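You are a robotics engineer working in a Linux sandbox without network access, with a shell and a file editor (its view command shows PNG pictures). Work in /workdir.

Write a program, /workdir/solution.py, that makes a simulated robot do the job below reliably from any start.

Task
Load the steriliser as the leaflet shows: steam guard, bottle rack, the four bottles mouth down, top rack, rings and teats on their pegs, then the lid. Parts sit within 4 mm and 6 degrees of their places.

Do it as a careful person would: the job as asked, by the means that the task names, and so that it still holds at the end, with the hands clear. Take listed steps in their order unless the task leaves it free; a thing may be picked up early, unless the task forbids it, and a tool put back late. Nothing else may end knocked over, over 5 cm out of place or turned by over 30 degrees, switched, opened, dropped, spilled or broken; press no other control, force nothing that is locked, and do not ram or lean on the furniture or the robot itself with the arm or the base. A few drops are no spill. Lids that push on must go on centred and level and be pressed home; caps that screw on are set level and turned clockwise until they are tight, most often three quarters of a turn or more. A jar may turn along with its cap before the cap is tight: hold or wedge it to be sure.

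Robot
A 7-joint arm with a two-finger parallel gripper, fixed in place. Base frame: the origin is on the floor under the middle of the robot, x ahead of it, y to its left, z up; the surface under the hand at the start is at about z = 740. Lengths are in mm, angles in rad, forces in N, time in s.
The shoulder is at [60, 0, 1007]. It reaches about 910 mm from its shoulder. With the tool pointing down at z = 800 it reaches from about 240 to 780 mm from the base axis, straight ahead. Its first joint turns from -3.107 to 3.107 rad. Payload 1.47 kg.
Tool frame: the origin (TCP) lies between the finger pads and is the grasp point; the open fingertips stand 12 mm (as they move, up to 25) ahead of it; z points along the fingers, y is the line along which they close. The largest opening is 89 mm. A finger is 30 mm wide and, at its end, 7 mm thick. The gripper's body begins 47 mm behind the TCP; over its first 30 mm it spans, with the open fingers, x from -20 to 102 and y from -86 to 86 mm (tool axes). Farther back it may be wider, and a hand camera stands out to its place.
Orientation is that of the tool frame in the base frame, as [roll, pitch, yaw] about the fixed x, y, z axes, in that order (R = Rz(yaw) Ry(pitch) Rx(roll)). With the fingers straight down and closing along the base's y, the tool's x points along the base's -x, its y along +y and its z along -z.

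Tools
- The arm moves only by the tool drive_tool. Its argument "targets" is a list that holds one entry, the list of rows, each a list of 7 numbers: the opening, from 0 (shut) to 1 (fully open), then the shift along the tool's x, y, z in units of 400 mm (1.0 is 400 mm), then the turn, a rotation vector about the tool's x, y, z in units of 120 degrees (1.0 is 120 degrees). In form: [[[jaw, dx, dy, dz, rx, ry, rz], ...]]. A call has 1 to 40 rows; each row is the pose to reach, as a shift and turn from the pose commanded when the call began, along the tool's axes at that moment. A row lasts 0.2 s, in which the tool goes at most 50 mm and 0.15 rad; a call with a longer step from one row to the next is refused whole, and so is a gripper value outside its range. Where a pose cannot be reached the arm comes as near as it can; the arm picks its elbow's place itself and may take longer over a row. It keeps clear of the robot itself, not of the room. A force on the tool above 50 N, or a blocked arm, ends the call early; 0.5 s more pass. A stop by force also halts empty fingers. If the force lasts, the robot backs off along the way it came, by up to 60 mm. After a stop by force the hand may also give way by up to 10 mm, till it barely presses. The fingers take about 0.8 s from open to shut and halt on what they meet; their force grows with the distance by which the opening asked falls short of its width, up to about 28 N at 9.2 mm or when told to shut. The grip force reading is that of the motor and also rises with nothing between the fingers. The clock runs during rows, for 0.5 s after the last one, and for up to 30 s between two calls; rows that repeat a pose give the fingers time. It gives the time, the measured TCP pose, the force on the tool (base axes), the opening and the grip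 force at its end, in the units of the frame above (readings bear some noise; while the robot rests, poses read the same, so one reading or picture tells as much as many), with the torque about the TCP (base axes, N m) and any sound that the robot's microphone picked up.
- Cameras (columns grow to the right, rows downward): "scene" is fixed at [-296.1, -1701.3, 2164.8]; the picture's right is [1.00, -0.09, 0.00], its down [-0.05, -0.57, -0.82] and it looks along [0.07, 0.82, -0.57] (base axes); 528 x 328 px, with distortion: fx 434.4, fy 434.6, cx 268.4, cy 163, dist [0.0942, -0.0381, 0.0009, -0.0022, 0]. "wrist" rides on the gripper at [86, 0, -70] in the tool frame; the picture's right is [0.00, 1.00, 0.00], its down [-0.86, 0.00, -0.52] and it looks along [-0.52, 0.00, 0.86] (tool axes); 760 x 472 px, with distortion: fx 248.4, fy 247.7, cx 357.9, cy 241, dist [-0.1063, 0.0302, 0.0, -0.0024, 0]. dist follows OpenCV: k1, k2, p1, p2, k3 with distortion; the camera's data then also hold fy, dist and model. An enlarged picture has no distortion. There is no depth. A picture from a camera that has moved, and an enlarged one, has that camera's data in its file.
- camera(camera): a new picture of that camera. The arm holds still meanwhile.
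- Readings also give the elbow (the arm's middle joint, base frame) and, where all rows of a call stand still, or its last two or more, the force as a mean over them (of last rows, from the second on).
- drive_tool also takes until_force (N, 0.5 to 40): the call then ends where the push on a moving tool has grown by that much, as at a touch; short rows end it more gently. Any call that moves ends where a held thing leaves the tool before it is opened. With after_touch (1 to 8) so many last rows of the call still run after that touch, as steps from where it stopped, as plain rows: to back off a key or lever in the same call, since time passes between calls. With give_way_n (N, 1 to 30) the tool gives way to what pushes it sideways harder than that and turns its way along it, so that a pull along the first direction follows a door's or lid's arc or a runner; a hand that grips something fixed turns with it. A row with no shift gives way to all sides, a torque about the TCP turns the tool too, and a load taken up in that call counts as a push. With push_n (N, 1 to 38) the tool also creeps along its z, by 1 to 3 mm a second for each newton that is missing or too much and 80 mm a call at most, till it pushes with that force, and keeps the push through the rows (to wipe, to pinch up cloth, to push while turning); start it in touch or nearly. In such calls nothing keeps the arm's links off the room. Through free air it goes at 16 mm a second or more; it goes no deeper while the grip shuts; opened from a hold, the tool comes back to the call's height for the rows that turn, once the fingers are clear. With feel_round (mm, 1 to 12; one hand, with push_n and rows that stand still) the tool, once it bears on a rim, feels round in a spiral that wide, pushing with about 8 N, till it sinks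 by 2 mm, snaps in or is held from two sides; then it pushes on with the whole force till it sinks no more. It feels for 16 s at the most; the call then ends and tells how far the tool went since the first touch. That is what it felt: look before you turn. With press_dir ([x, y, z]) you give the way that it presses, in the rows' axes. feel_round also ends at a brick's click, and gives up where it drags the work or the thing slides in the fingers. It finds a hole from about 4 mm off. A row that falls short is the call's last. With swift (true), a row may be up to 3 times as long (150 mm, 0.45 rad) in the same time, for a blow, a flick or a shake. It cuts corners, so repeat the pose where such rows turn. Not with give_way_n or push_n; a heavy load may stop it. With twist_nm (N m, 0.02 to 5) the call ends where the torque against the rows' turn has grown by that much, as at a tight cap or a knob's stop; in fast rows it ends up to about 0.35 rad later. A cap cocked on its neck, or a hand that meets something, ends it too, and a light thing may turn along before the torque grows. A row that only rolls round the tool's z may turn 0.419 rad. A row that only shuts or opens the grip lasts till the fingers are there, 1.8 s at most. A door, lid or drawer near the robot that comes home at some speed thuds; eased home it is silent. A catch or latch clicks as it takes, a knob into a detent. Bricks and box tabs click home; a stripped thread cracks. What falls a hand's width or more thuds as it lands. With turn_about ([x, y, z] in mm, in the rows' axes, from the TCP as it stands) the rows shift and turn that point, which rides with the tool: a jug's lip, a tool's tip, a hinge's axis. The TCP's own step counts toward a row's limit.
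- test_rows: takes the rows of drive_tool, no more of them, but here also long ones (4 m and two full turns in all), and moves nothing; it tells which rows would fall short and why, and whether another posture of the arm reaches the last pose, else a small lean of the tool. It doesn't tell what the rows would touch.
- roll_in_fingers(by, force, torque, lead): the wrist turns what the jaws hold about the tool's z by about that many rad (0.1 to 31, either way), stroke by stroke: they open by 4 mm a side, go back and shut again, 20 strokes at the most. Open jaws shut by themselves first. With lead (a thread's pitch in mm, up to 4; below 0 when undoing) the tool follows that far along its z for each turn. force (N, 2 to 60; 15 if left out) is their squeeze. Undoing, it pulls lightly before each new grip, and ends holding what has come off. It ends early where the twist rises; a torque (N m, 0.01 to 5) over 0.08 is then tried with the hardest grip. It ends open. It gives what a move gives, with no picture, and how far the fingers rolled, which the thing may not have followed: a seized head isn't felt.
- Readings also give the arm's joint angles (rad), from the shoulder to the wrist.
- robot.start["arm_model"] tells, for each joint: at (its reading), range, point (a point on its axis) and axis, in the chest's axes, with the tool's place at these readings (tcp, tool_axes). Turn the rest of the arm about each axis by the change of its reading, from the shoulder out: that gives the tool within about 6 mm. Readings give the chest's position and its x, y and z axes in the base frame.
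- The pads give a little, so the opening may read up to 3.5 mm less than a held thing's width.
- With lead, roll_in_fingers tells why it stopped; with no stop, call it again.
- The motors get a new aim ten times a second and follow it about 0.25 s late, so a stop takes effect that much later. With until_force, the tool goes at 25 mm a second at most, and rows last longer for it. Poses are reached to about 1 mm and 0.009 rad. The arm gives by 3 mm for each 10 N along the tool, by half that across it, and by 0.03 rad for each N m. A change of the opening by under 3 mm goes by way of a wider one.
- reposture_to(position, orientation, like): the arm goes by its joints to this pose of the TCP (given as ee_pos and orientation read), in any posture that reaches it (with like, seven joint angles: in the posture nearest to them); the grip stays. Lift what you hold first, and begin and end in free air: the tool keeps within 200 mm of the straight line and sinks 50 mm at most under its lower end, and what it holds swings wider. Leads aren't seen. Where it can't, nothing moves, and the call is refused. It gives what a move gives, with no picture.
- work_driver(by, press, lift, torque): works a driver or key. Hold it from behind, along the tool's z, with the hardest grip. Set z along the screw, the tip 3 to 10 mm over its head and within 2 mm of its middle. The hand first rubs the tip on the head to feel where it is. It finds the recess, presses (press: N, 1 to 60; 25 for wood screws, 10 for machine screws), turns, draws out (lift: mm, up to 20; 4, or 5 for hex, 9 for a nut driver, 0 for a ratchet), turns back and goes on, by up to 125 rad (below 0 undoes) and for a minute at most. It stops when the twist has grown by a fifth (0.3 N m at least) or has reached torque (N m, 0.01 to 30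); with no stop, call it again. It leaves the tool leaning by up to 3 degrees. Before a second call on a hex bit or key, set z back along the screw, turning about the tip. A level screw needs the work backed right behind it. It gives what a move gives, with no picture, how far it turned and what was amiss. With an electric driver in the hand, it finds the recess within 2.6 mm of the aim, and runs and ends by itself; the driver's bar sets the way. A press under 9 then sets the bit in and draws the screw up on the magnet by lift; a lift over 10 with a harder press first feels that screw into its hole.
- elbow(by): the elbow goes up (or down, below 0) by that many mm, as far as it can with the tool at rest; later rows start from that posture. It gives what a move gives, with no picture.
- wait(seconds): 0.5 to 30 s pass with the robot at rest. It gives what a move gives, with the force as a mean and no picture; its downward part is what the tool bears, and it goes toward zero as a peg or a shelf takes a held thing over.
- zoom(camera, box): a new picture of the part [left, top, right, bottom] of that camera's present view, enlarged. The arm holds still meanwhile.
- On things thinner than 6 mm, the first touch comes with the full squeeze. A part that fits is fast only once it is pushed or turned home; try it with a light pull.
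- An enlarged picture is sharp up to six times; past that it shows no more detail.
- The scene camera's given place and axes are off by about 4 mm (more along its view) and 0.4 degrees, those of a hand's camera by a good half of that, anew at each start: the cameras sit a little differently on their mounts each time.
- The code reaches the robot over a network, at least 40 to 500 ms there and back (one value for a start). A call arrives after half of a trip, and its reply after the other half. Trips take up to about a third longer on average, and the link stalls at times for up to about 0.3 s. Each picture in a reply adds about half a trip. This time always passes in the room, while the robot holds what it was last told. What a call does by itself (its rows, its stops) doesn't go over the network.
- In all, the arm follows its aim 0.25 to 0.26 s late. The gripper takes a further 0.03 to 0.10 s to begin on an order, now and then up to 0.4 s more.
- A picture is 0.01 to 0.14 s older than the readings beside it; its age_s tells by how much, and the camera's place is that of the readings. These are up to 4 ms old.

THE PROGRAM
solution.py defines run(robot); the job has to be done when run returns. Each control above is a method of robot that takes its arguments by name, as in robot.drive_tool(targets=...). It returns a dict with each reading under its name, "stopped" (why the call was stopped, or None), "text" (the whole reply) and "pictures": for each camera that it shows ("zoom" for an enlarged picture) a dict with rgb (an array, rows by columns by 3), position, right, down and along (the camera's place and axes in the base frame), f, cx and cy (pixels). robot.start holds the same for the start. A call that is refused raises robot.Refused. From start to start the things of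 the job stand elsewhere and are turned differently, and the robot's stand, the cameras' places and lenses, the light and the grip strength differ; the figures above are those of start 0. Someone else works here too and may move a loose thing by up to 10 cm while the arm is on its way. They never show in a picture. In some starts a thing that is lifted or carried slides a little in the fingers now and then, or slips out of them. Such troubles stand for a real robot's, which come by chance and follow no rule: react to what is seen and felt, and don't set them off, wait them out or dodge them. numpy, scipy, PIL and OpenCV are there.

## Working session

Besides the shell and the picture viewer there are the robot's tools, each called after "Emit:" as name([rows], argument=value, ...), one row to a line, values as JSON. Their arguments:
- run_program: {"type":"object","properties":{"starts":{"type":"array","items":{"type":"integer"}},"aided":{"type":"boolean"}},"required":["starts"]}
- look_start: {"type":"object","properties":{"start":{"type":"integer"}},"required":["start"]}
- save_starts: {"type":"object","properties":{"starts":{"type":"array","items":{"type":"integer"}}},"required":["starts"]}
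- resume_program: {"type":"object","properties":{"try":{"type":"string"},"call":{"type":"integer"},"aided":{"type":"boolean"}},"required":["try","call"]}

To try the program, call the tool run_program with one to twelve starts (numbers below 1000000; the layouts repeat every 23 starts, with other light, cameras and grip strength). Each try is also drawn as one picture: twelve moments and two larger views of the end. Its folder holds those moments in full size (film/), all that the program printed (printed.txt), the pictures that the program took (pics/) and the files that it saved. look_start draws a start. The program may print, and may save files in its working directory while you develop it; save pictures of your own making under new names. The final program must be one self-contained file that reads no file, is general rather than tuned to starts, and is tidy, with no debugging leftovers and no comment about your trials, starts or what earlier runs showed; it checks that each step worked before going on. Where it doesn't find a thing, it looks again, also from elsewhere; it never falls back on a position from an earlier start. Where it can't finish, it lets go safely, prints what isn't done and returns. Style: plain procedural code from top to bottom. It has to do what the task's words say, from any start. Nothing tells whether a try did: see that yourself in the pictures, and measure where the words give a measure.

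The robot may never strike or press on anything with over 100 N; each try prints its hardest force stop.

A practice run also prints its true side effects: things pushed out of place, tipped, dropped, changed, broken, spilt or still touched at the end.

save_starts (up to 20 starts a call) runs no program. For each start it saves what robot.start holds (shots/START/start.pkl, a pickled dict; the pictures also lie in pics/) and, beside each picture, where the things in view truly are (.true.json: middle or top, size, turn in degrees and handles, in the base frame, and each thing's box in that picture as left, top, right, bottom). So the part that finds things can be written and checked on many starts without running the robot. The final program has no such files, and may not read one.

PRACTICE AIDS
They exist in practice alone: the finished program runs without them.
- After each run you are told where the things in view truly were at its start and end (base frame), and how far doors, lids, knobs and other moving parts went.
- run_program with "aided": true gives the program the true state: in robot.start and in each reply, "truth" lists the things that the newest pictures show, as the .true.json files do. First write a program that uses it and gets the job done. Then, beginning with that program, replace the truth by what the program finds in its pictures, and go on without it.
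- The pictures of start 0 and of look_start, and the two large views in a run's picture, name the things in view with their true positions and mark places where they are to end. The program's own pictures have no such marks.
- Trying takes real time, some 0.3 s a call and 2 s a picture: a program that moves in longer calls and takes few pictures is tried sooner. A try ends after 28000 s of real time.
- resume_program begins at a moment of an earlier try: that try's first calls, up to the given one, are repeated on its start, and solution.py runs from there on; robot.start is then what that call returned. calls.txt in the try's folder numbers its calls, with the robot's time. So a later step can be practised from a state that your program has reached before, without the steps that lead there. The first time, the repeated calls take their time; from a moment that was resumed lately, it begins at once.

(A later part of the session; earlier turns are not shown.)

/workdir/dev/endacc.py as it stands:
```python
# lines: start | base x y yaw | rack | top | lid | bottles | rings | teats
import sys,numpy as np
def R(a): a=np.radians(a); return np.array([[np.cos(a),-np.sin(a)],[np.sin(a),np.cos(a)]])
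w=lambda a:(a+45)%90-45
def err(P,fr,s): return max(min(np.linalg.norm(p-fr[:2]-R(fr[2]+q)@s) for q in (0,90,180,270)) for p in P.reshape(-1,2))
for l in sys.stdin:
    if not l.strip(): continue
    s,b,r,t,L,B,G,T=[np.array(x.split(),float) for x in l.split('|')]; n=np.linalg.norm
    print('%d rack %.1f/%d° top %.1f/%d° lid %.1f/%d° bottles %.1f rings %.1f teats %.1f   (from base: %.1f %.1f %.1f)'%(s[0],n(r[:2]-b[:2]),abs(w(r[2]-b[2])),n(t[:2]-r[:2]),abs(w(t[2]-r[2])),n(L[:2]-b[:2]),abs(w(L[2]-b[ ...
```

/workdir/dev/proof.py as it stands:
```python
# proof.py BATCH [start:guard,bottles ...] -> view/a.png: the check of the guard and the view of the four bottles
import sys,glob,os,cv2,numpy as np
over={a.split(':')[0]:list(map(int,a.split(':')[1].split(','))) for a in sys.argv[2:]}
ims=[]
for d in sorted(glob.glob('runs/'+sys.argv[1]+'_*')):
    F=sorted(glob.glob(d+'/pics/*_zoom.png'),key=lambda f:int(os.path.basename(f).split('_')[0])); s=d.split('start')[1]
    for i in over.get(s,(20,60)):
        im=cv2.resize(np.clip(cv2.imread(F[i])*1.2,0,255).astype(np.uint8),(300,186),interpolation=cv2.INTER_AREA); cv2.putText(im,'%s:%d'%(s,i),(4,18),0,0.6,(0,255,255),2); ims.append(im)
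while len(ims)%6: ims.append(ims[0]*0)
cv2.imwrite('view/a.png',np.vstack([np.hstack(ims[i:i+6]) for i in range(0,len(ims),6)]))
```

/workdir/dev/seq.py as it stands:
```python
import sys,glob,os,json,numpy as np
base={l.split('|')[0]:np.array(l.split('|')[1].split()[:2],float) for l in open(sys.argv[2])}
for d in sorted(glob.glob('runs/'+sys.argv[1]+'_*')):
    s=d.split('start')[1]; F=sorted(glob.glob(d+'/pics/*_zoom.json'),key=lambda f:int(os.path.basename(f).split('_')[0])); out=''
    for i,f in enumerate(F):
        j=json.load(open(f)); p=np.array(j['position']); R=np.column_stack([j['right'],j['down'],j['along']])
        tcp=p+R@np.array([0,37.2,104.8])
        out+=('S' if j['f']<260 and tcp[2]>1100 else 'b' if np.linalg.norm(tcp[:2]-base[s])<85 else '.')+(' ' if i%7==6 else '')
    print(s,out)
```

View /workdir/view/a.png

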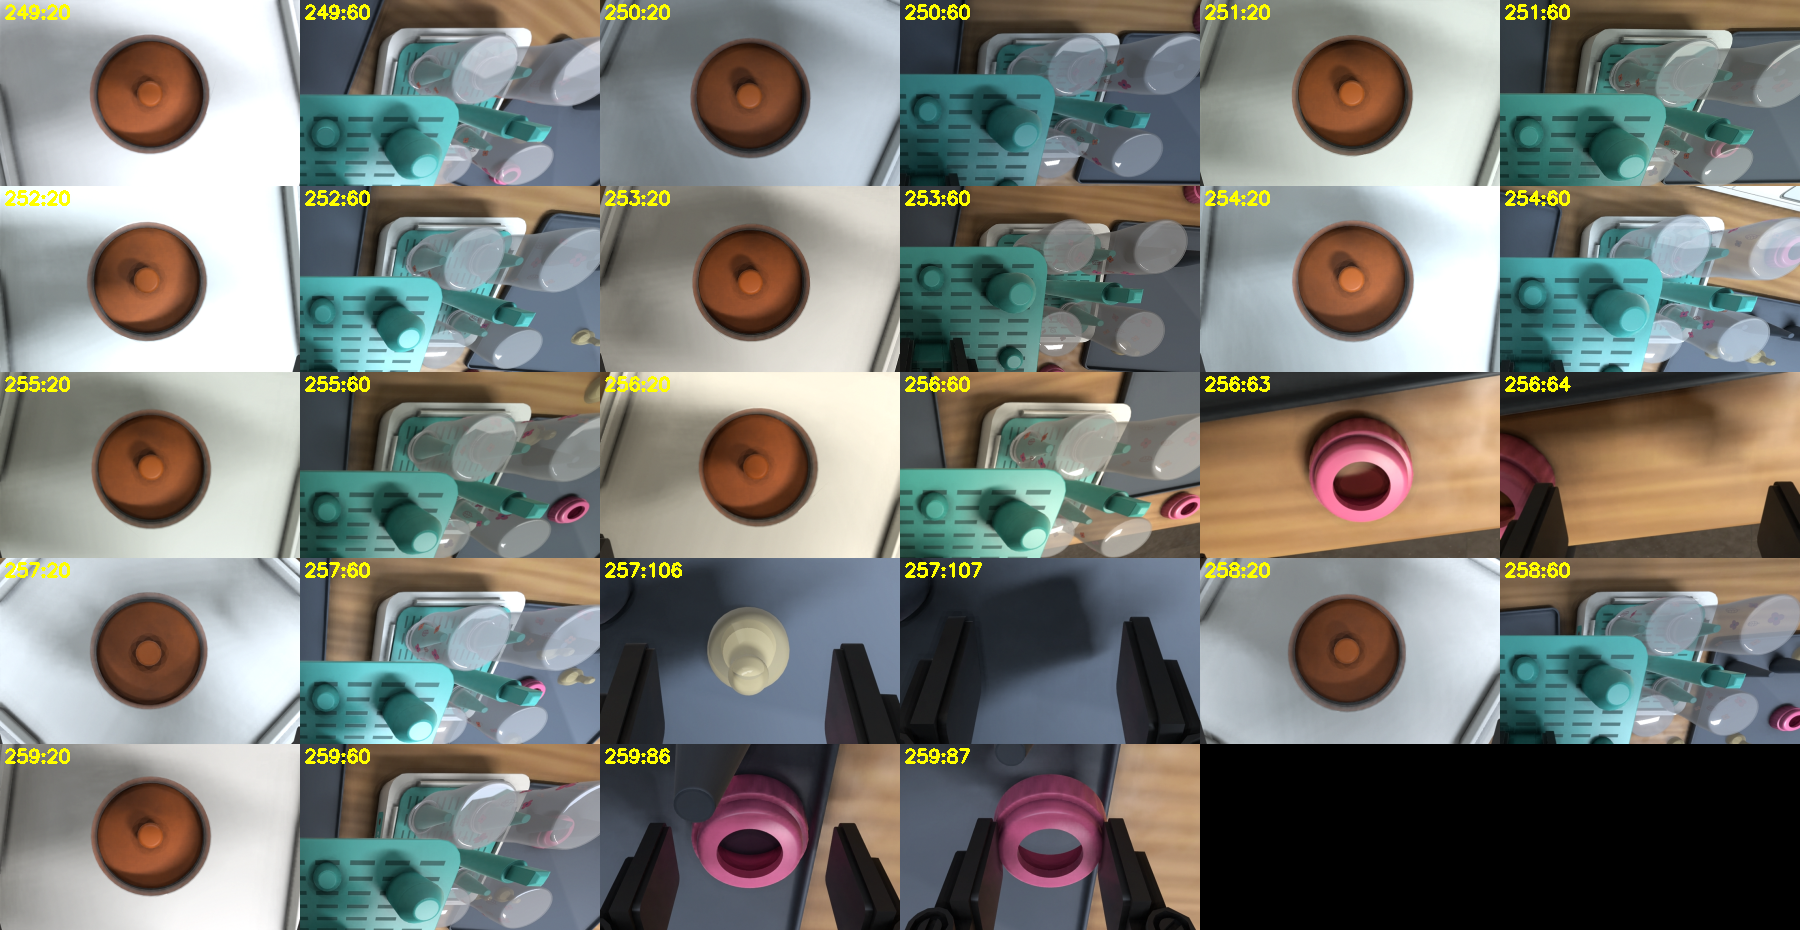

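Emit:
run_program(starts=[237,238,239,240,241,242,243,244,245,246,247,248])

```text
start 237: the program ran to its end; ended at 1280 s after 789 calls; force stops 0; side effects: none; picture: runs/054_start237/film.png
truly, at the start (base frame, mm): steriliser base middle [346.0, 308.0, 769.0], turned 116.0 degrees; steam guard middle [274.0, 571.0, 753.0], turned -69.0 degrees; bottle rack middle [163.0, 428.0, 817.0], turned -45.0 degrees; top rack middle [39.0, 552.0, 761.0], turned -45.0 degrees; steriliser lid middle [179.0, 674.0, 848.0], turned -45.0 degrees; washed bottle middle [545.0, 221.0, 800.0], turned -101.0 degrees; washed ring middle [548.0, 428.0, 750.0], turned 9.0 degrees; washed teat middle [500.0, 148.0, 762.0], turned -118.0 degrees; washed bottle middle [618.0, 370.0, 796.0], turned 141.0 degrees; washed ring middle [687.0, 254.0, 750.0], turned 13.0 degrees; washed teat middle [539.0, -86.0, 758.0], turned 25.0 degrees; washed bottle middle [718.0, -35.0, 796.0], turned -138.0 degrees; washed ring middle [403.0, 73.0, 750.0], turned 108.0 degrees; washed teat middle [786.0, 12.0, 758.0], turned 121.0 degrees; washed bottle middle [857.0, 226.0, 796.0], turned 140.0 degrees; washed ring middle [478.0, -24.0, 750.0], turned 80.0 degrees
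truly, at the end (base frame, mm): steriliser base middle [346.0, 308.0, 769.0], turned 116.0 degrees; bottle rack middle [347.0, 310.0, 863.0], turned -64.0 degrees; top rack middle [347.0, 310.0, 929.0], turned -154.0 degrees; steriliser lid middle [348.0, 308.0, 894.0], turned -64.0 degrees; washed ring middle [368.0, 372.0, 926.0], turned -49.0 degrees; washed teat middle [297.0, 285.0, 934.0], turned -20.0 degrees; washed bottle middle [404.0, 289.0, 851.0], turned 126.0 degrees; washed ring middle [325.0, 247.0, 926.0], turned 37.0 degrees; washed teat middle [370.0, 260.0, 934.0], turned 71.0 degrees; washed bottle middle [326.0, 253.0, 851.0], turned -65.0 degrees; washed ring middle [284.0, 331.0, 926.0], turned 129.0 degrees; washed teat middle [324.0, 360.0, 934.0], turned 152.0 degrees; washed ring middle [411.0, 288.0, 926.0], turned 131.0 degrees; washed teat middle [397.0, 334.0, 934.0], turned -72.0 degrees

start 238: the program ran to its end; ended at 1062 s after 653 calls; force stops 0; side effects: none; picture: runs/054_start238/film.png
truly, at the start (base frame, mm): steriliser base middle [605.0, 126.0, 769.0], turned -12.0 degrees; steam guard middle [680.0, 358.0, 753.0], turned 85.0 degrees; bottle rack middle [470.0, 356.0, 817.0], turned -91.0 degrees; top rack middle [472.0, 532.0, 761.0], turned -91.0 degrees; steriliser lid middle [657.0, 517.0, 848.0], turned -91.0 degrees; washed bottle middle [390.0, 100.0, 796.0], turned -58.0 degrees; washed ring middle [570.0, -54.0, 754.0], turned -86.0 degrees; washed teat middle [445.0, 180.0, 758.0], turned -68.0 degrees; washed bottle middle [617.0, -169.0, 800.0], turned 152.0 degrees; washed ring middle [474.0, -143.0, 754.0], turned 103.0 degrees; washed bottle middle [385.0, -288.0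, 796.0], turned -107.0 degrees; washed ring middle [749.0, -139.0, 750.0], turned -38.0 degrees; washed teat middle [697.0, -240.0, 758.0], turned -119.0 degrees; washed bottle middle [741.0, -398.0, 796.0], turned 67.0 degrees; washed ring middle [390.0, -141.0, 750.0], turned -47.0 degrees; washed teat middle [408.0, 30.0, 758.0], turned -177.0 degrees
truly, at the end (base frame, mm): steriliser base middle [605.0, 126.0, 769.0], turned -12.0 degrees; bottle rack middle [605.0, 126.0, 863.0], turned -102.0 degrees; top rack middle [606.0, 126.0, 929.0], turned 168.0 degrees; steriliser lid middle [607.0, 125.0, 894.0], turned -102.0 degrees; washed ring middle [550.0, 90.0, 926.0], turned -113.0 degrees; washed teat middle [618.0, 181.0, 934.0], turned -139.0 degrees; washed bottle middle [639.0, 77.0, 851.0], turned 158.0 degrees; washed ring middle [642.0, 70.0, 926.0], turned 145.0 degrees; washed teat middle [659.0, 115.0, 934.0], turned -167.0 degrees; washed bottle middle [557.0, 94.0, 851.0], turned -34.0 degrees; washed ring middle [661.0, 163.0, 926.0], turned -9.0 degrees; washed teat middle [553.0, 137.0, 934.0], turned -24.0 degrees; washed ring middle [569.0, 182.0, 926.0], turned -24.0 degrees; washed teat middle [594.0, 72.0, 934.0], turned 169.0 degrees

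start 239: the program ran to its end; ended at 1059 s after 707 calls; force stops 0; side effects: none; picture: runs/054_start239/film.png
truly, at the start (base frame, mm): steriliser base middle [428.0, 75.0, 769.0], turned 76.0 degrees; steam guard middle [627.0, 28.0, 749.0], turned 113.0 degrees; bottle rack middle [408.0, 292.0, 817.0], turned -90.0 degrees; top rack middle [409.0, 468.0, 761.0], turned -90.0 degrees; steriliser lid middle [590.0, 344.0, 848.0], turned -95.0 degrees; washed bottle middle [523.0, -269.0, 800.0], turned -140.0 degrees; washed ring middle [336.0, -215.0, 750.0], turned -18.0 degrees; washed teat middle [508.0, -184.0, 762.0], turned 49.0 degrees; washed bottle middle [696.0, -421.0, 796.0], turned 152.0 degrees; washed ring middle [676.0, -65.0, 750.0], turned 13.0 degrees; washed teat middle [476.0, -469.0, 758.0], turned 2.0 degrees; washed bottle middle [417.0, -87.0, 800.0], turned 132.0 degrees; washed ring middle [419.0, -280.0, 754.0], turned -150.0 degrees; washed teat middle [325.0, -116.0, 758.0], turned 72.0 degrees; washed bottle middle [706.0, -238.0, 796.0], turned -117.0 degrees; washed ring middle [441.0, -167.0, 754.0], turned 169.0 degrees
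truly, at the end (base frame, mm): steriliser base middle [428.0, 75.0, 769.0], turned 76.0 degrees; bottle rack middle [428.0, 75.0, 863.0], turned -104.0 degrees; top rack middle [428.0, 74.0, 929.0], turned 166.0 degrees; steriliser lid middle [429.0, 76.0, 894.0], turned -104.0 degrees; washed ring middle [463.0, 18.0, 926.0], turned 22.0 degrees; washed teat middle [443.0, 127.0, 934.0], turned 72.0 degrees; washed bottle middle [459.0, 24.0, 851.0], turned 138.0 degrees; washed ring middle [373.0, 40.0, 926.0], turned 42.0 degrees; washed teat middle [374.0, 88.0, 934.0], turned 137.0 degrees; washed ring middle [485.0, 110.0, 926.0], turned 166.0 degrees; washed teat middle [481.0, 62.0, 934.0], turned 161.0 degrees; washed bottle middle [377.0, 45.0, 851.0], turned -65.0 degrees; washed ring middle [394.0, 132.0, 926.0], turned -133.0 degrees; washed teat middle [416.0, 20.0, 934.0], turned 14.0 degrees

start 240: the program ran to its end; ended at 898 s after 643 calls; force stops 0; side effects: none; picture: runs/054_start240/film.png
truly, at the start (base frame, mm): steriliser base middle [435.0, 380.0, 769.0], turned -51.0 degrees; steam guard middle [594.0, 440.0, 749.0], turned -42.0 degrees; bottle rack middle [204.0, 472.0, 817.0], turned -42.0 degrees; top rack middle [73.0, 590.0, 761.0], turned -42.0 degrees; steriliser lid middle [207.0, 719.0, 848.0], turned -42.0 degrees; washed bottle middle [589.0, 302.0, 800.0], turned -45.0 degrees; washed ring middle [268.0, 289.0, 750.0], turned -160.0 degrees; washed bottle middle [720.0, 272.0, 796.0], turned 32.0 degrees; washed ring middle [643.0, 143.0, 754.0], turned -18.0 degrees; washed teat middle [445.0, 128.0, 758.0], turned 142.0 degrees; washed bottle middle [536.0, 240.0, 800.0], turned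 -85.0 degrees; washed ring middle [527.0, 145.0, 754.0], turned -139.0 degrees; washed bottle middle [644.0, 25.0, 800.0], turned 67.0 degrees; washed ring middle [733.0, 93.0, 754.0], turned 103.0 degrees
truly, at the end (base frame, mm): steriliser base middle [435.0, 380.0, 769.0], turned -51.0 degrees; bottle rack middle [435.0, 381.0, 863.0], turned -51.0 degrees; top rack middle [436.0, 381.0, 929.0], turned -141.0 degrees; steriliser lid middle [434.0, 381.0, 894.0], turned -51.0 degrees; washed bottle middle [495.0, 375.0, 851.0], turned -85.0 degrees; washed ring middle [502.0, 374.0, 926.0], turned 173.0 degrees; washed teat middle [401.0, 424.0, 934.0], turned -93.0 degrees; washed bottle middle [430.0, 322.0, 851.0], turned 95.0 degrees; washed ring middle [368.0, 388.0, 926.0], turned 52.0 degrees; washed teat middle [478.0, 414.0, 934.0], turned -124.0 degrees; washed ring middle [442.0, 447.0, 926.0], turned -100.0 degrees; washed teat middle [471.0, 338.0, 934.0], turned -93.0 degrees; washed ring middle [428.0, 314.0, 926.0], turned 47.0 degrees; washed teat middle [393.0, 346.0, 934.0], turned -139.0 degrees

start 241: the program ran to its end; ended at 894 s after 713 calls; force stops 0; side effects: none; picture: runs/054_start241/film.png
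truly, at the start (base frame, mm): steriliser base middle [483.0, 84.0, 769.0], turned -89.0 degrees; steam guard middle [522.0, 334.0, 753.0], turned -125.0 degrees; bottle rack middle [373.0, 308.0, 817.0], turned -88.0 degrees; top rack middle [367.0, 484.0, 761.0], turned -88.0 degrees; steriliser lid middle [552.0, 477.0, 848.0], turned -88.0 degrees; washed bottle middle [633.0, -14.0, 796.0], turned 127.0 degrees; washed ring middle [274.0, -230.0, 750.0], turned -82.0 degrees; washed teat middle [323.0, 150.0, 758.0], turned -71.0 degrees; washed bottle middle [410.0, -185.0, 800.0], turned 123.0 degrees; washed ring middle [653.0, -201.0, 750.0], turned -20.0 degrees; washed teat middle [329.0, 25.0, 758.0], turned 64.0 degrees; washed bottle middle [371.0, -329.0, 800.0], turned -169.0 degrees; washed ring middle [461.0, -445.0, 750.0], turned 178.0 degrees; washed teat middle [273.0, -164.0, 758.0], turned 29.0 degrees; washed bottle middle [290.0, -327.0, 796.0], turned -154.0 degrees; washed ring middle [719.0, -294.0, 750.0], turned 150.0 degrees
truly, at the end (base frame, mm): steriliser base middle [483.0, 84.0, 769.0], turned -89.0 degrees; bottle rack middle [484.0, 85.0, 863.0], turned -89.0 degrees; top rack middle [484.0, 85.0, 929.0], turned -179.0 degrees; steriliser lid middle [484.0, 85.0, 894.0], turned -89.0 degrees; washed bottle middle [528.0, 44.0, 851.0], turned 87.0 degrees; washed ring middle [533.0, 39.0, 926.0], turned -89.0 degrees; washed teat middle [486.0, 29.0, 934.0], turned -99.0 degrees; washed ring middle [437.0, 130.0, 926.0], turned -37.0 degrees; washed teat middle [482.0, 140.0, 934.0], turned -13.0 degrees; washed ring middle [437.0, 37.0, 926.0], turned -174.0 degrees; washed teat middle [540.0, 86.0, 934.0], turned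 102.0 degrees; washed bottle middle [443.0, 42.0, 851.0], turned -58.0 degrees; washed ring middle [531.0, 132.0, 926.0], turned 157.0 degrees; washed teat middle [430.0, 84.0, 934.0], turned -123.0 degrees

start 242: the program ran to its end; ended at 1021 s after 656 calls; force stops 0; side effects: none; picture: runs/054_start242/film.png
truly, at the start (base frame, mm): steriliser base middle [683.0, 77.0, 769.0], turned -85.0 degrees; steam guard middle [635.0, 306.0, 753.0], turned -147.0 degrees; bottle rack middle [468.0, 287.0, 817.0], turned -90.0 degrees; top rack middle [468.0, 463.0, 761.0], turned -90.0 degrees; steriliser lid middle [653.0, 450.0, 848.0], turned -90.0 degrees; washed bottle middle [431.0, 14.0, 796.0], turned -170.0 degrees; washed ring middle [382.0, -216.0, 750.0], turned -18.0 degrees; washed bottle middle [514.0, -109.0, 800.0], turned 25.0 degrees; washed ring middle [502.0, 135.0, 750.0], turned -108.0 degrees; washed teat middle [369.0, -72.0, 758.0], turned -154.0 degrees; washed bottle middle [631.0, -440.0, 796.0], turned 160.0 degrees; washed ring middle [708.0, -74.0, 750.0], turned 23.0 degrees; washed teat middle [444.0, -201.0, 762.0], turned 32.0 degrees; washed bottle middle [792.0, -336.0, 796.0], turned 180.0 degrees; washed ring middle [722.0, -195.0, 750.0], turned 132.0 degrees; rack tray middle [565.0, 375.0, 746.0], turned -90.0 degrees
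truly, at the end (base frame, mm): steriliser base middle [683.0, 77.0, 769.0], turned -85.0 degrees; bottle rack middle [682.0, 77.0, 863.0], turned -85.0 degrees; top rack middle [682.0, 77.0, 929.0], turned -175.0 degrees; steriliser lid middle [683.0, 78.0, 894.0], turned -85.0 degrees; washed bottle middle [728.0, 40.0, 851.0], turned -165.0 degrees; washed ring middle [734.0, 34.0, 926.0], turned -49.0 degrees; washed teat middle [737.0, 81.0, 934.0], turned 57.0 degrees; washed ring middle [724.0, 127.0, 926.0], turned 162.0 degrees; washed teat middle [688.0, 23.0, 934.0], turned -142.0 degrees; washed bottle middle [643.0, 31.0, 851.0], turned -111.0 degrees; washed ring middle [640.0, 27.0, 926.0], turned 27.0 degrees; washed teat middle [678.0, 132.0, 934.0], turned 74.0 degrees; washed bottle middle [636.0, 115.0, 851.0], turned -168.0 degrees; washed ring middle [632.0, 120.0, 926.0], turned -176.0 degrees; washed teat middle [628.0, 73.0, 934.0], turned -79.0 degrees

start 243: the program ran to its end; ended at 808 s after 717 calls; force stops 0; side effects: none; picture: runs/054_start243/film.png
truly, at the start (base frame, mm): steriliser base middle [385.0, 489.0, 769.0], turned -55.0 degrees; steam guard middle [275.0, 627.0, 753.0], turned 26.0 degrees; bottle rack middle [128.0, 534.0, 817.0], turned -45.0 degrees; top rack middle [4.0, 658.0, 761.0], turned -45.0 degrees; steriliser lid middle [144.0, 780.0, 848.0], turned -45.0 degrees; washed bottle middle [598.0, 117.0, 800.0], turned -112.0 degrees; washed ring middle [432.0, 265.0, 754.0], turned 41.0 degrees; washed bottle middle [761.0, 366.0, 796.0], turned 140.0 degrees; washed ring middle [225.0, 364.0, 750.0], turned -179.0 degrees; washed teat middle [320.0, 193.0, 758.0],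 turned -138.0 degrees; washed bottle middle [537.0, 203.0, 800.0], turned -93.0 degrees; washed ring middle [270.0, 290.0, 750.0], turned 142.0 degrees; washed teat middle [506.0, 122.0, 762.0], turned 93.0 degrees; washed bottle middle [824.0, 172.0, 796.0], turned 150.0 degrees; washed ring middle [572.0, 435.0, 750.0], turned -99.0 degrees; washed teat middle [570.0, 286.0, 762.0], turned 79.0 degrees
truly, at the end (base frame, mm): steriliser base middle [385.0, 489.0, 769.0], turned -55.0 degrees; bottle rack middle [387.0, 489.0, 863.0], turned -55.0 degrees; top rack middle [387.0, 488.0, 929.0], turned -146.0 degrees; steriliser lid middle [387.0, 489.0, 894.0], turned -55.0 degrees; washed ring middle [374.0, 422.0, 926.0], turned 123.0 degrees; washed teat middle [416.0, 443.0, 934.0], turned -152.0 degrees; washed bottle middle [446.0, 477.0, 851.0], turned -131.0 degrees; washed ring middle [451.0, 475.0, 926.0], turned 167.0 degrees; washed teat middle [356.0, 535.0, 934.0], turned -127.0 degrees; washed bottle middle [377.0, 431.0, 851.0], turned -41.0 degrees; washed ring middle [321.0, 501.0, 926.0], turned 164.0 degrees; washed teat middle [340.0, 457.0, 934.0], turned -161.0 degrees; washed bottle middle [330.0, 499.0, 851.0], turned 154.0 degrees; washed ring middle [398.0, 553.0, 926.0], turned -142.0 degrees; washed teat middle [432.0, 521.0, 934.0], turned 11.0 degrees

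start 244: the program ran to its end; ended at 737 s after 641 calls; force stops 0; side effects: none; picture: runs/054_start244/film.png
truly, at the start (base frame, mm): steriliser base middle [573.0, 188.0, 769.0], turned -89.0 degrees; steam guard middle [582.0, 346.0, 753.0], turned 151.0 degrees; bottle rack middle [449.0, 386.0, 817.0], turned -90.0 degrees; top rack middle [449.0, 562.0, 761.0], turned -90.0 degrees; steriliser lid middle [632.0, 508.0, 848.0], turned -177.0 degrees; washed bottle middle [411.0, 234.0, 796.0], turned -149.0 degrees; washed ring middle [621.0, -363.0, 750.0], turned -172.0 degrees; washed bottle middle [734.0, -129.0, 796.0], turned 21.0 degrees; washed ring middle [537.0, -244.0, 754.0], turned 116.0 degrees; washed teat middle [371.0, 27.0, 758.0], turned 170.0 degrees; washed bottle middle [713.0, -45.0, 796.0], turned 92.0 degrees; washed ring middle [470.0, -8.0, 754.0], turned 108.0 degrees; washed teat middle [415.0, 100.0, 758.0], turned 110.0 degrees; washed bottle middle [585.0, 1.0, 800.0], turned -120.0 degrees; washed ring middle [478.0, -382.0, 750.0], turned -18.0 degrees; washed teat middle [370.0, -36.0, 758.0], turned 19.0 degrees
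truly, at the end (base frame, mm): steriliser base middle [573.0, 188.0, 769.0], turned -89.0 degrees; bottle rack middle [572.0, 187.0, 863.0], turned -179.0 degrees; top rack middle [572.0, 187.0, 929.0], turned 180.0 degrees; steriliser lid middle [574.0, 189.0, 894.0], turned -179.0 degrees; washed ring middle [525.0, 141.0, 926.0], turned 175.0 degrees; washed teat middle [517.0, 189.0, 934.0], turned -126.0 degrees; washed ring middle [619.0, 234.0, 926.0], turned 169.0 degrees; washed teat middle [627.0, 189.0, 934.0], turned -118.0 degrees; washed bottle middle [531.0, 145.0, 851.0], turned 142.0 degrees; washed ring middle [525.0, 235.0, 926.0], turned 37.0 degrees; washed teat middle [573.0, 243.0, 934.0], turned -174.0 degrees; washed bottle middle [614.0, 145.0, 851.0], turned -126.0 degrees; washed ring middle [620.0, 141.0, 926.0], turned 66.0 degrees; washed teat middle [572.0, 133.0, 934.0], turned 30.0 degrees

start 245: the program ran to its end; ended at 852 s after 608 calls; force stops 0; side effects: none; picture: runs/054_start245/film.png
truly, at the start (base frame, mm): steriliser base middle [361.0, 389.0, 769.0], turned -45.0 degrees; steam guard middle [304.0, 611.0, 753.0], turned 3.0 degrees; bottle rack middle [121.0, 458.0, 817.0], turned -50.0 degrees; top rack middle [7.0, 592.0, 761.0], turned -50.0 degrees; steriliser lid middle [156.0, 702.0, 848.0], turned -50.0 degrees; washed bottle middle [479.0, 491.0, 796.0], turned 16.0 degrees; washed ring middle [494.0, 258.0, 754.0], turned 3.0 degrees; washed teat middle [329.0, 245.0, 758.0], turned 129.0 degrees; washed bottle middle [626.0, 226.0, 800.0], turned -51.0 degrees; washed ring middle [663.0, 346.0, 750.0], turned 86.0 degrees; washed bottle middle [730.0, 262.0, 796.0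], turned -133.0 degrees; washed ring middle [366.0, 108.0, 750.0], turned 68.0 degrees; washed teat middle [577.0, 398.0, 758.0], turned -123.0 degrees; washed bottle middle [775.0, 81.0, 796.0], turned 83.0 degrees; washed ring middle [581.0, -87.0, 750.0], turned -169.0 degrees; washed teat middle [434.0, 175.0, 762.0], turned 150.0 degrees
truly, at the end (base frame, mm): steriliser base middle [361.0, 389.0, 769.0], turned -45.0 degrees; bottle rack middle [361.0, 390.0, 863.0], turned -45.0 degrees; top rack middle [361.0, 391.0, 929.0], turned -135.0 degrees; steriliser lid middle [361.0, 387.0, 894.0], turned -45.0 degrees; washed bottle middle [421.0, 391.0, 851.0], turned 13.0 degrees; washed ring middle [361.0, 456.0, 926.0], turned -42.0 degrees; washed teat middle [321.0, 351.0, 934.0], turned 175.0 degrees; washed ring middle [295.0, 390.0, 926.0], turned 143.0 degrees; washed teat middle [400.0, 352.0, 934.0], turned 153.0 degrees; washed ring middle [361.0, 323.0, 926.0], turned 40.0 degrees; washed teat middle [400.0, 429.0, 934.0], turned -37.0 degrees; washed bottle middle [361.0, 331.0, 851.0], turned 170.0 degrees; washed ring middle [427.0, 389.0, 926.0], turned -47.0 degrees; washed teat middle [322.0, 429.0, 934.0], turned -168.0 degrees

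start 246: the program ran to its end; ended at 808 s after 646 calls; force stops 0; side effects: none; picture: runs/054_start246/film.png
truly, at the start (base frame, mm): steriliser base middle [572.0, 71.0, 769.0], turned 165.0 degrees; steam guard middle [656.0, 253.0, 753.0], turned 57.0 degrees; bottle rack middle [418.0, 287.0, 817.0], turned -90.0 degrees; top rack middle [418.0, 463.0, 761.0], turned -90.0 degrees; steriliser lid middle [603.0, 450.0, 848.0], turned -90.0 degrees; washed bottle middle [717.0, -284.0, 796.0], turned 180.0 degrees; washed ring middle [347.0, 0.0, 750.0], turned 7.0 degrees; washed teat middle [336.0, -114.0, 758.0], turned 75.0 degrees; washed bottle middle [589.0, -217.0, 800.0], turned -115.0 degrees; washed ring middle [599.0, -142.0, 754.0], turned -166.0 degrees; washed teat middle [677.0, -183.0, 758.0], turned -155.0 degrees; washed bottle middle [412.0, 77.0, 796.0], turned 6.0 degrees; washed ring middle [492.0, -478.0, 750.0], turned 24.0 degrees; washed teat middle [512.0, -244.0, 762.0], turned 92.0 degrees; washed bottle middle [763.0, -395.0, 796.0], turned 87.0 degrees; washed ring middle [406.0, -194.0, 754.0], turned -81.0 degrees
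truly, at the end (base frame, mm): steriliser base middle [572.0, 71.0, 769.0], turned 165.0 degrees; bottle rack middle [571.0, 71.0, 863.0], turned -105.0 degrees; top rack middle [571.0, 71.0, 929.0], turned 165.0 degrees; steriliser lid middle [571.0, 72.0, 894.0], turned -105.0 degrees; washed bottle middle [600.0, 19.0, 851.0], turned 177.0 degrees; washed ring middle [629.0, 104.0, 926.0], turned -39.0 degrees; washed teat middle [558.0, 17.0, 934.0], turned 92.0 degrees; washed bottle middle [519.0, 41.0, 851.0], turned -58.0 degrees; washed ring middle [513.0, 38.0, 926.0], turned -14.0 degrees; washed teat middle [519.0, 86.0, 934.0], turned -82.0 degrees; washed ring middle [604.0, 13.0, 926.0], turned 86.0 degrees; washed teat middle [586.0, 123.0, 934.0], turned 124.0 degrees; washed ring middle [539.0, 128.0, 926.0], turned -48.0 degrees; washed teat middle [625.0, 56.0, 934.0], turned -96.0 degrees

start 247: the program ran to its end; ended at 725 s after 620 calls; force stops 0; side effects: none; picture: runs/054_start247/film.png
truly, at the start (base frame, mm): steriliser base middle [465.0, 269.0, 769.0], turned -83.0 degrees; steam guard middle [564.0, 493.0, 753.0], turned -93.0 degrees; bottle rack middle [368.0, 487.0, 817.0], turned -90.0 degrees; top rack middle [368.0, 663.0, 761.0], turned -90.0 degrees; steriliser lid middle [553.0, 650.0, 848.0], turned -90.0 degrees; washed bottle middle [298.0, -4.0, 796.0], turned 102.0 degrees; washed ring middle [626.0, 6.0, 750.0], turned 76.0 degrees; washed teat middle [632.0, 116.0, 758.0], turned 134.0 degrees; washed bottle middle [622.0, 188.0, 796.0], turned 168.0 degrees; washed ring middle [660.0, -258.0, 750.0], turned -67.0 degrees; washed teat middle [322.0, 249.0, 758.0], turned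 -7.0 degrees; washed bottle middle [269.0, 92.0, 796.0], turned 42.0 degrees; washed ring middle [410.0, -134.0, 754.0], turned -4.0 degrees; washed teat middle [670.0, -125.0, 758.0], turned -58.0 degrees; washed bottle middle [415.0, -299.0, 796.0], turned 112.0 degrees; washed ring middle [436.0, 11.0, 754.0], turned 172.0 degrees
truly, at the end (base frame, mm): steriliser base middle [465.0, 269.0, 769.0], turned -83.0 degrees; bottle rack middle [465.0, 269.0, 863.0], turned -173.0 degrees; top rack middle [465.0, 269.0, 929.0], turned -173.0 degrees; steriliser lid middle [466.0, 270.0, 894.0], turned -83.0 degrees; washed ring middle [425.0, 217.0, 926.0], turned 119.0 degrees; washed teat middle [411.0, 262.0, 934.0], turned -153.0 degrees; washed ring middle [507.0, 322.0, 926.0], turned 13.0 degrees; washed teat middle [520.0, 277.0, 934.0], turned 42.0 degrees; washed ring middle [518.0, 229.0, 926.0], turned 128.0 degrees; washed teat middle [459.0, 324.0, 934.0], turned -26.0 degrees; washed ring middle [413.0, 309.0, 926.0], turned -145.0 degrees; washed teat middle [474.0, 215.0, 934.0], turned 26.0 degrees

start 248: the program ran to its end; ended at 937 s after 647 calls; force stops 0; side effects: none; picture: runs/054_start248/film.png
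truly, at the start (base frame, mm): steriliser base middle [571.0, 68.0, 769.0], turned -102.0 degrees; steam guard middle [632.0, 261.0, 753.0], turned -122.0 degrees; bottle rack middle [417.0, 288.0, 817.0], turned -90.0 degrees; top rack middle [419.0, 464.0, 761.0], turned -90.0 degrees; steriliser lid middle [604.0, 450.0, 848.0], turned -90.0 degrees; washed bottle middle [408.0, -109.0, 800.0], turned 12.0 degrees; washed ring middle [316.0, -77.0, 750.0], turned 55.0 degrees; washed teat middle [354.0, -193.0, 758.0], turned -152.0 degrees; washed bottle middle [694.0, -288.0, 796.0], turned 164.0 degrees; washed ring middle [365.0, 133.0, 750.0], turned -170.0 degrees; washed teat middle [353.0, -273.0, 758.0], turned 83.0 degrees; washed bottle middle [688.0, -92.0, 796.0], turned -160.0 degrees; washed ring middle [329.0, -405.0, 750.0], turned -16.0 degrees; washed teat middle [495.0, -252.0, 762.0], turned -76.0 degrees; washed bottle middle [552.0, -499.0, 796.0], turned -4.0 degrees; washed ring middle [542.0, -188.0, 754.0], turned -159.0 degrees
truly, at the end (base frame, mm): steriliser base middle [571.0, 68.0, 769.0], turned -102.0 degrees; bottle rack middle [571.0, 69.0, 863.0], turned -102.0 degrees; top rack middle [571.0, 69.0, 929.0], turned 168.0 degrees; steriliser lid middle [572.0, 69.0, 894.0], turned -102.0 degrees; washed bottle middle [539.0, 119.0, 851.0], turned 5.0 degrees; washed ring middle [534.0, 124.0, 926.0], turned 110.0 degrees; washed teat middle [560.0, 14.0, 934.0], turned -129.0 degrees; washed bottle middle [521.0, 36.0, 851.0], turned -135.0 degrees; washed ring middle [515.0, 32.0, 926.0], turned 118.0 degrees; washed teat middle [625.0, 57.0, 934.0], turned -167.0 degrees; washed ring middle [607.0, 13.0, 926.0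], turned 128.0 degrees; washed teat middle [584.0, 122.0, 934.0], turned -46.0 degrees; washed bottle middle [604.0, 21.0, 851.0], turned 21.0 degrees; washed ring middle [626.0, 105.0, 926.0], turned -128.0 degrees; washed teat middle [517.0, 80.0, 934.0], turned 96.0 degrees
```

```bash
cd /workdir && cat > view/e054.txt <<'E'
237|346 308 116|347 310 -64|347 310 -154|348 308 -64|404 289 326 253|368 372 325 247 284 331 411 288|297 285 370 260 324 360 397 334
238|605 126 -12|605 126 -102|606 126 168|607 125 -102|639 77 557 94|550 90 642 70 661 163 569 182|618 181 659 115 553 137 594 72
239|428 75 76|428 75 -104|428 74 166|429 76 -104|459 24 377 45|463 18 373 40 485 110 394 132|443 127 374 88 481 62 416 20
240|435 380 -51|435 381 -51|436 381 -141|434 381 -51|495 375 430 322|502 374 368 388 442 447 428 314|401 424 478 414 471 338 393 346
241|483 84 -89|484 85 -89|484 85 -179|484 85 -89|528 44 443 42|533 39 437 130 437 37 531 132|486 29 482 140 540 86 430 84
242|683 77 -85|682 77 -85|682 77 -175|683 78 -85|728 40 643 31 636 115|734 34 724 127 640 27 632 120|737 81 688 23 678 132 628 73
243|385 489 -55|387 489 -55|387 488 -146|387 489 -55|446 477 377 431 330 499|374 422 451 475 321 501 398 553|416 443 356 535 340 457 432 521
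244|573 188 -89|572 187 -179|572 187 180|574 189 -179|531 145 614 145|525 141 619 234 525 235 620 141|517 189 627 189 573 243 572 133
245|361 389 -45|361 390 -45|361 391 -135|361 387 -45|421 391 361 331|361 456 295 390 361 323 427 389|321 351 400 352 400 429 322 429
246|572 71 165|571 71 -105|571 71 165|571 72 -105|600 19 519 41|629 104 513 38 604 13 539 128|558 17 519 86 586 123 625 56
247|465 269 -83|465 269 -173|465 269 -173|466 270 -83|nan nan|425 217 507 322 518 229 413 309|411 262 520 277 459 324 474 215
248|571 68 -102|571 69 -102|571 69 168|572 69 -102|539 119 521 36 604 21|534 124 515 32 607 13 626 105|560 14 625 57 584 122 517 80
E
python dev/endacc.py < view/e054.txt; cat runs/054_*/printed.txt; python dev/seq.py 054 view/e054.txt | python -c "
import sys
for l in sys.stdin:
    s,*g=l.split(); q=''.join(g); ref='S'*9+'b'*5+'....bbb'+'.....bb'+'....bbb'*4+'.....bb'+'....bbb'*8+'....bb'
    i=next((i for i in range(14,123) if q[i]!=ref[i]),None); print(s,len(q),i,q[i:i+75] if i else '')"
```

```text
237 rack 2.2/0° top 0.0/0° lid 2.0/0° bottles 1.9 rings 1.2 teats 1.2   (from base: 1.9 2.7 3.3)
238 rack 0.0/0° top 1.0/0° lid 2.2/0° bottles 1.8 rings 1.1 teats 1.3   (from base: 1.8 0.8 2.0)
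239 rack 0.0/0° top 1.0/0° lid 1.4/0° bottles 0.6 rings 2.0 teats 1.7   (from base: 0.6 2.1 2.2)
240 rack 1.0/0° top 1.0/0° lid 1.4/0° bottles 1.2 rings 1.9 teats 1.8   (from base: 1.6 1.4 1.6)
241 rack 1.4/0° top 0.0/0° lid 1.4/0° bottles 1.3 rings 1.4 teats 1.4   (from base: 2.6 2.5 2.3)
242 rack 1.0/0° top 0.0/0° lid 1.0/0° bottles 1.3 rings 1.2 teats 1.4   (from base: 1.9 2.0 1.1)
243 rack 2.0/0° top 1.0/1° lid 2.0/0° bottles 1.8 rings 1.7 teats 2.3   (from base: 3.5 2.5 2.7)
244 rack 1.4/0° top 0.0/1° lid 1.4/0° bottles 1.0 rings 1.4 teats 2.0   (from base: 2.5 2.0 2.2)
245 rack 1.0/0° top 1.0/0° lid 2.0/0° bottles 1.2 rings 2.1 teats 1.6   (from base: 2.1 1.1 1.9)
246 rack 1.0/0° top 0.0/0° lid 1.4/0° bottles 0.9 rings 1.4 teats 1.5   (from base: 1.8 1.5 1.2)
247 rack 0.0/0° top 0.0/0° lid 1.4/0° bottles nan rings 1.2 teats 2.4   (from base: nan 1.2 2.4)
248 rack 1.0/0° top 0.0/0° lid 1.4/0° bottles 1.9 rings 1.1 teats 1.8   (from base: 2.9 1.1 1.6)
237 143 64 bb..SSSSSSSSS........bbb....bbb....bbb....bbb....bbb....bbb....bbb....bbb..
238 125 None 
239 140 93 SSSSSSSSS........bbb....bbb....bbb....bbb....bb
240 129 88 ....bbb....bbb....bbb....bbb....bbb....bb
241 139 100 SSSSSSSSS.......bbb....bbb....bbb....bb
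242 125 None 
243 136 23 SSSSSSSSS.....bb....bbb....bbb....bbb....bbb.....bb....bbb....bbb....bbb...
244 125 None 
245 125 None 
246 129 88 ....bbb....bbb....bbb....bbb....bbb....bb
247 125 None 
248 125 None 
```

```bash
cd /workdir && python dev/proof.py 054 237:20,60,62,65,66,67 239:20,60,91,92 240:20,60,86 241:20,60,98,99 243:20,21,22,71 246:20,60,86 247:20,34,41,48,55,60
```

```text
(no output)
```

View /workdir/view/a.png

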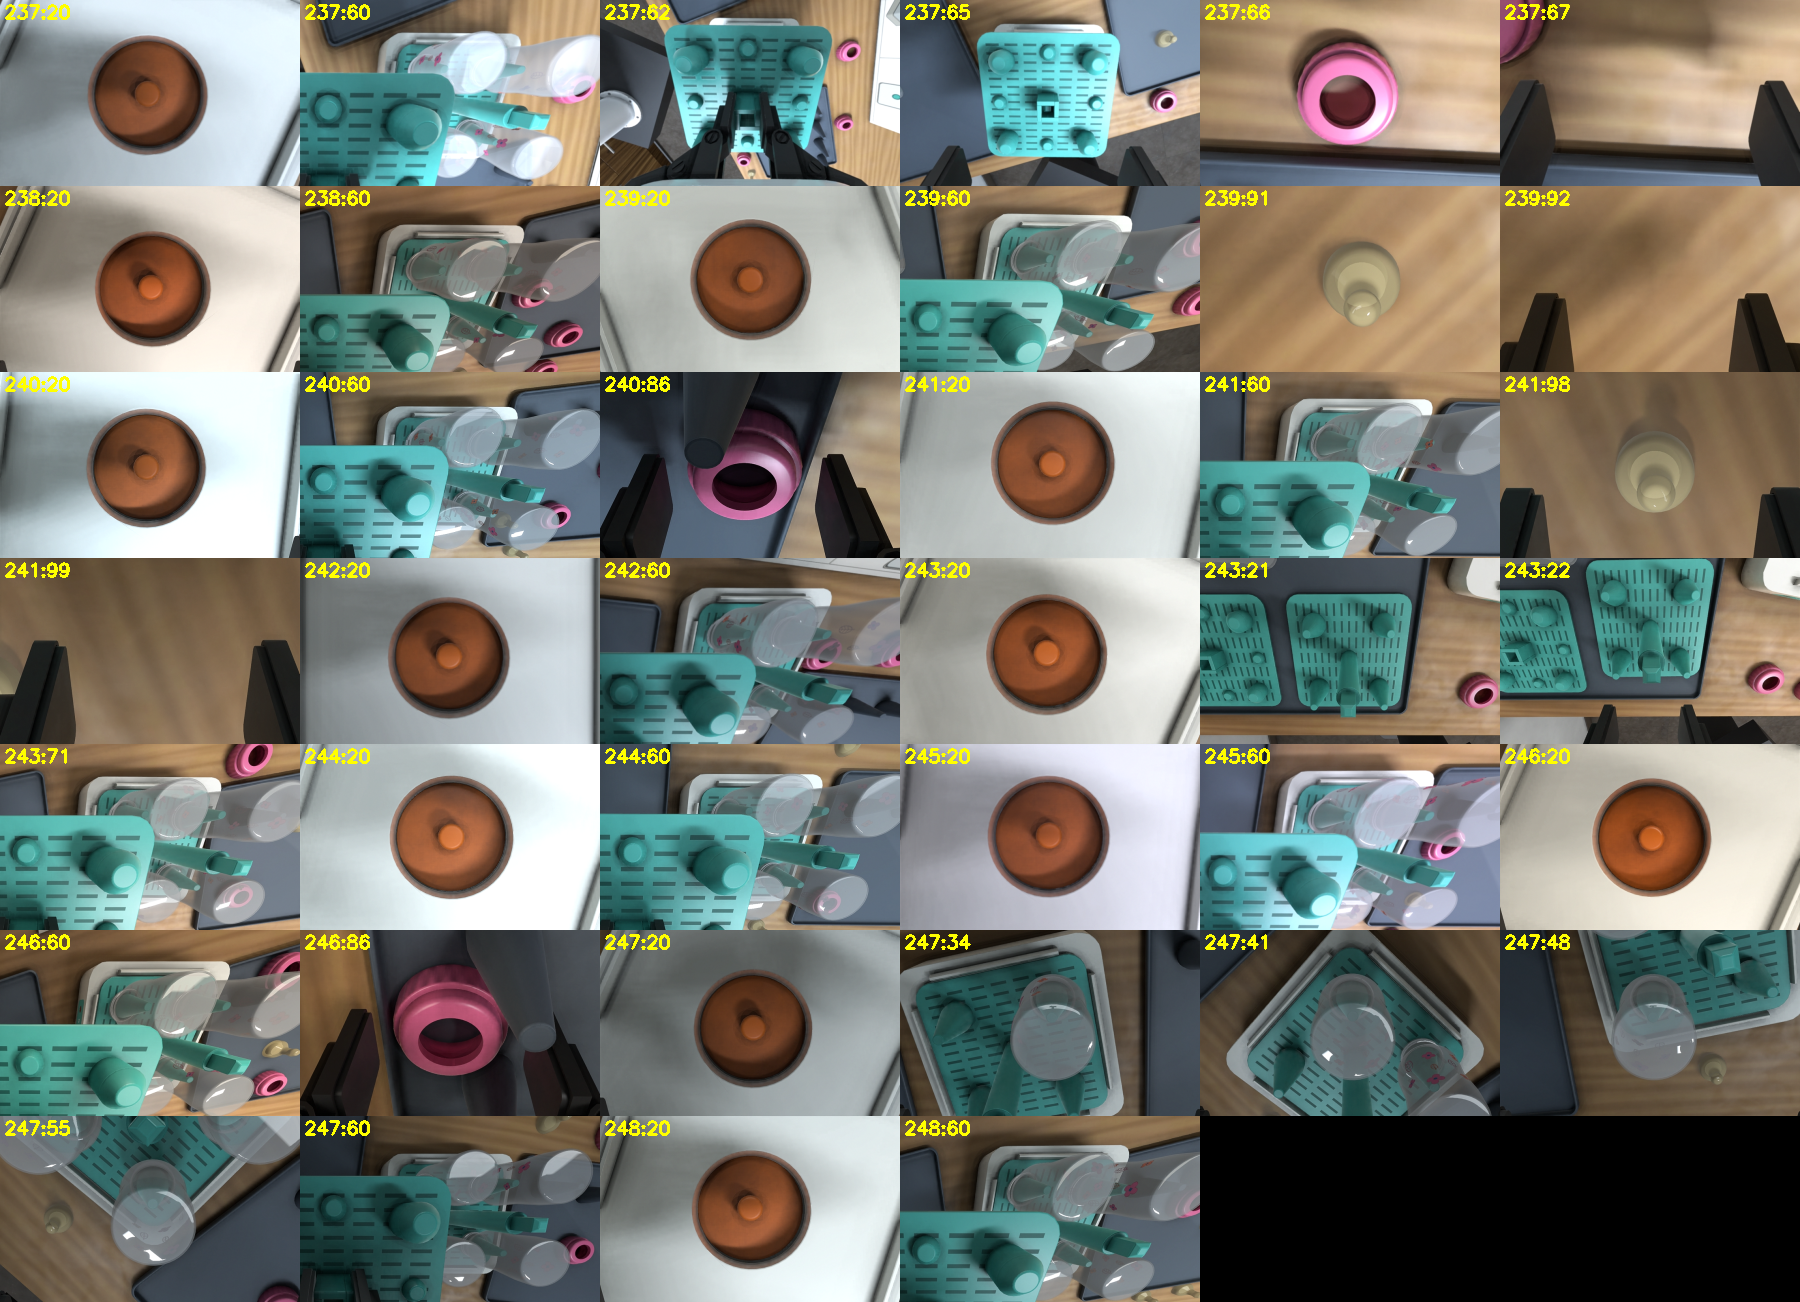

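```bash
cd /workdir && cmp solution.py runs/054_start248/solution.py && cmp solution.py runs/053_start249/solution.py && echo "file is the one tested"; grep -nE "truth|pickle|[^_]open\(|^import|^from" solution.py
```

```text
file is the one tested
11:import cv2
12:import numpy as np
13:from numpy.linalg import inv, norm
14:from scipy.spatial.transform import Rotation
```

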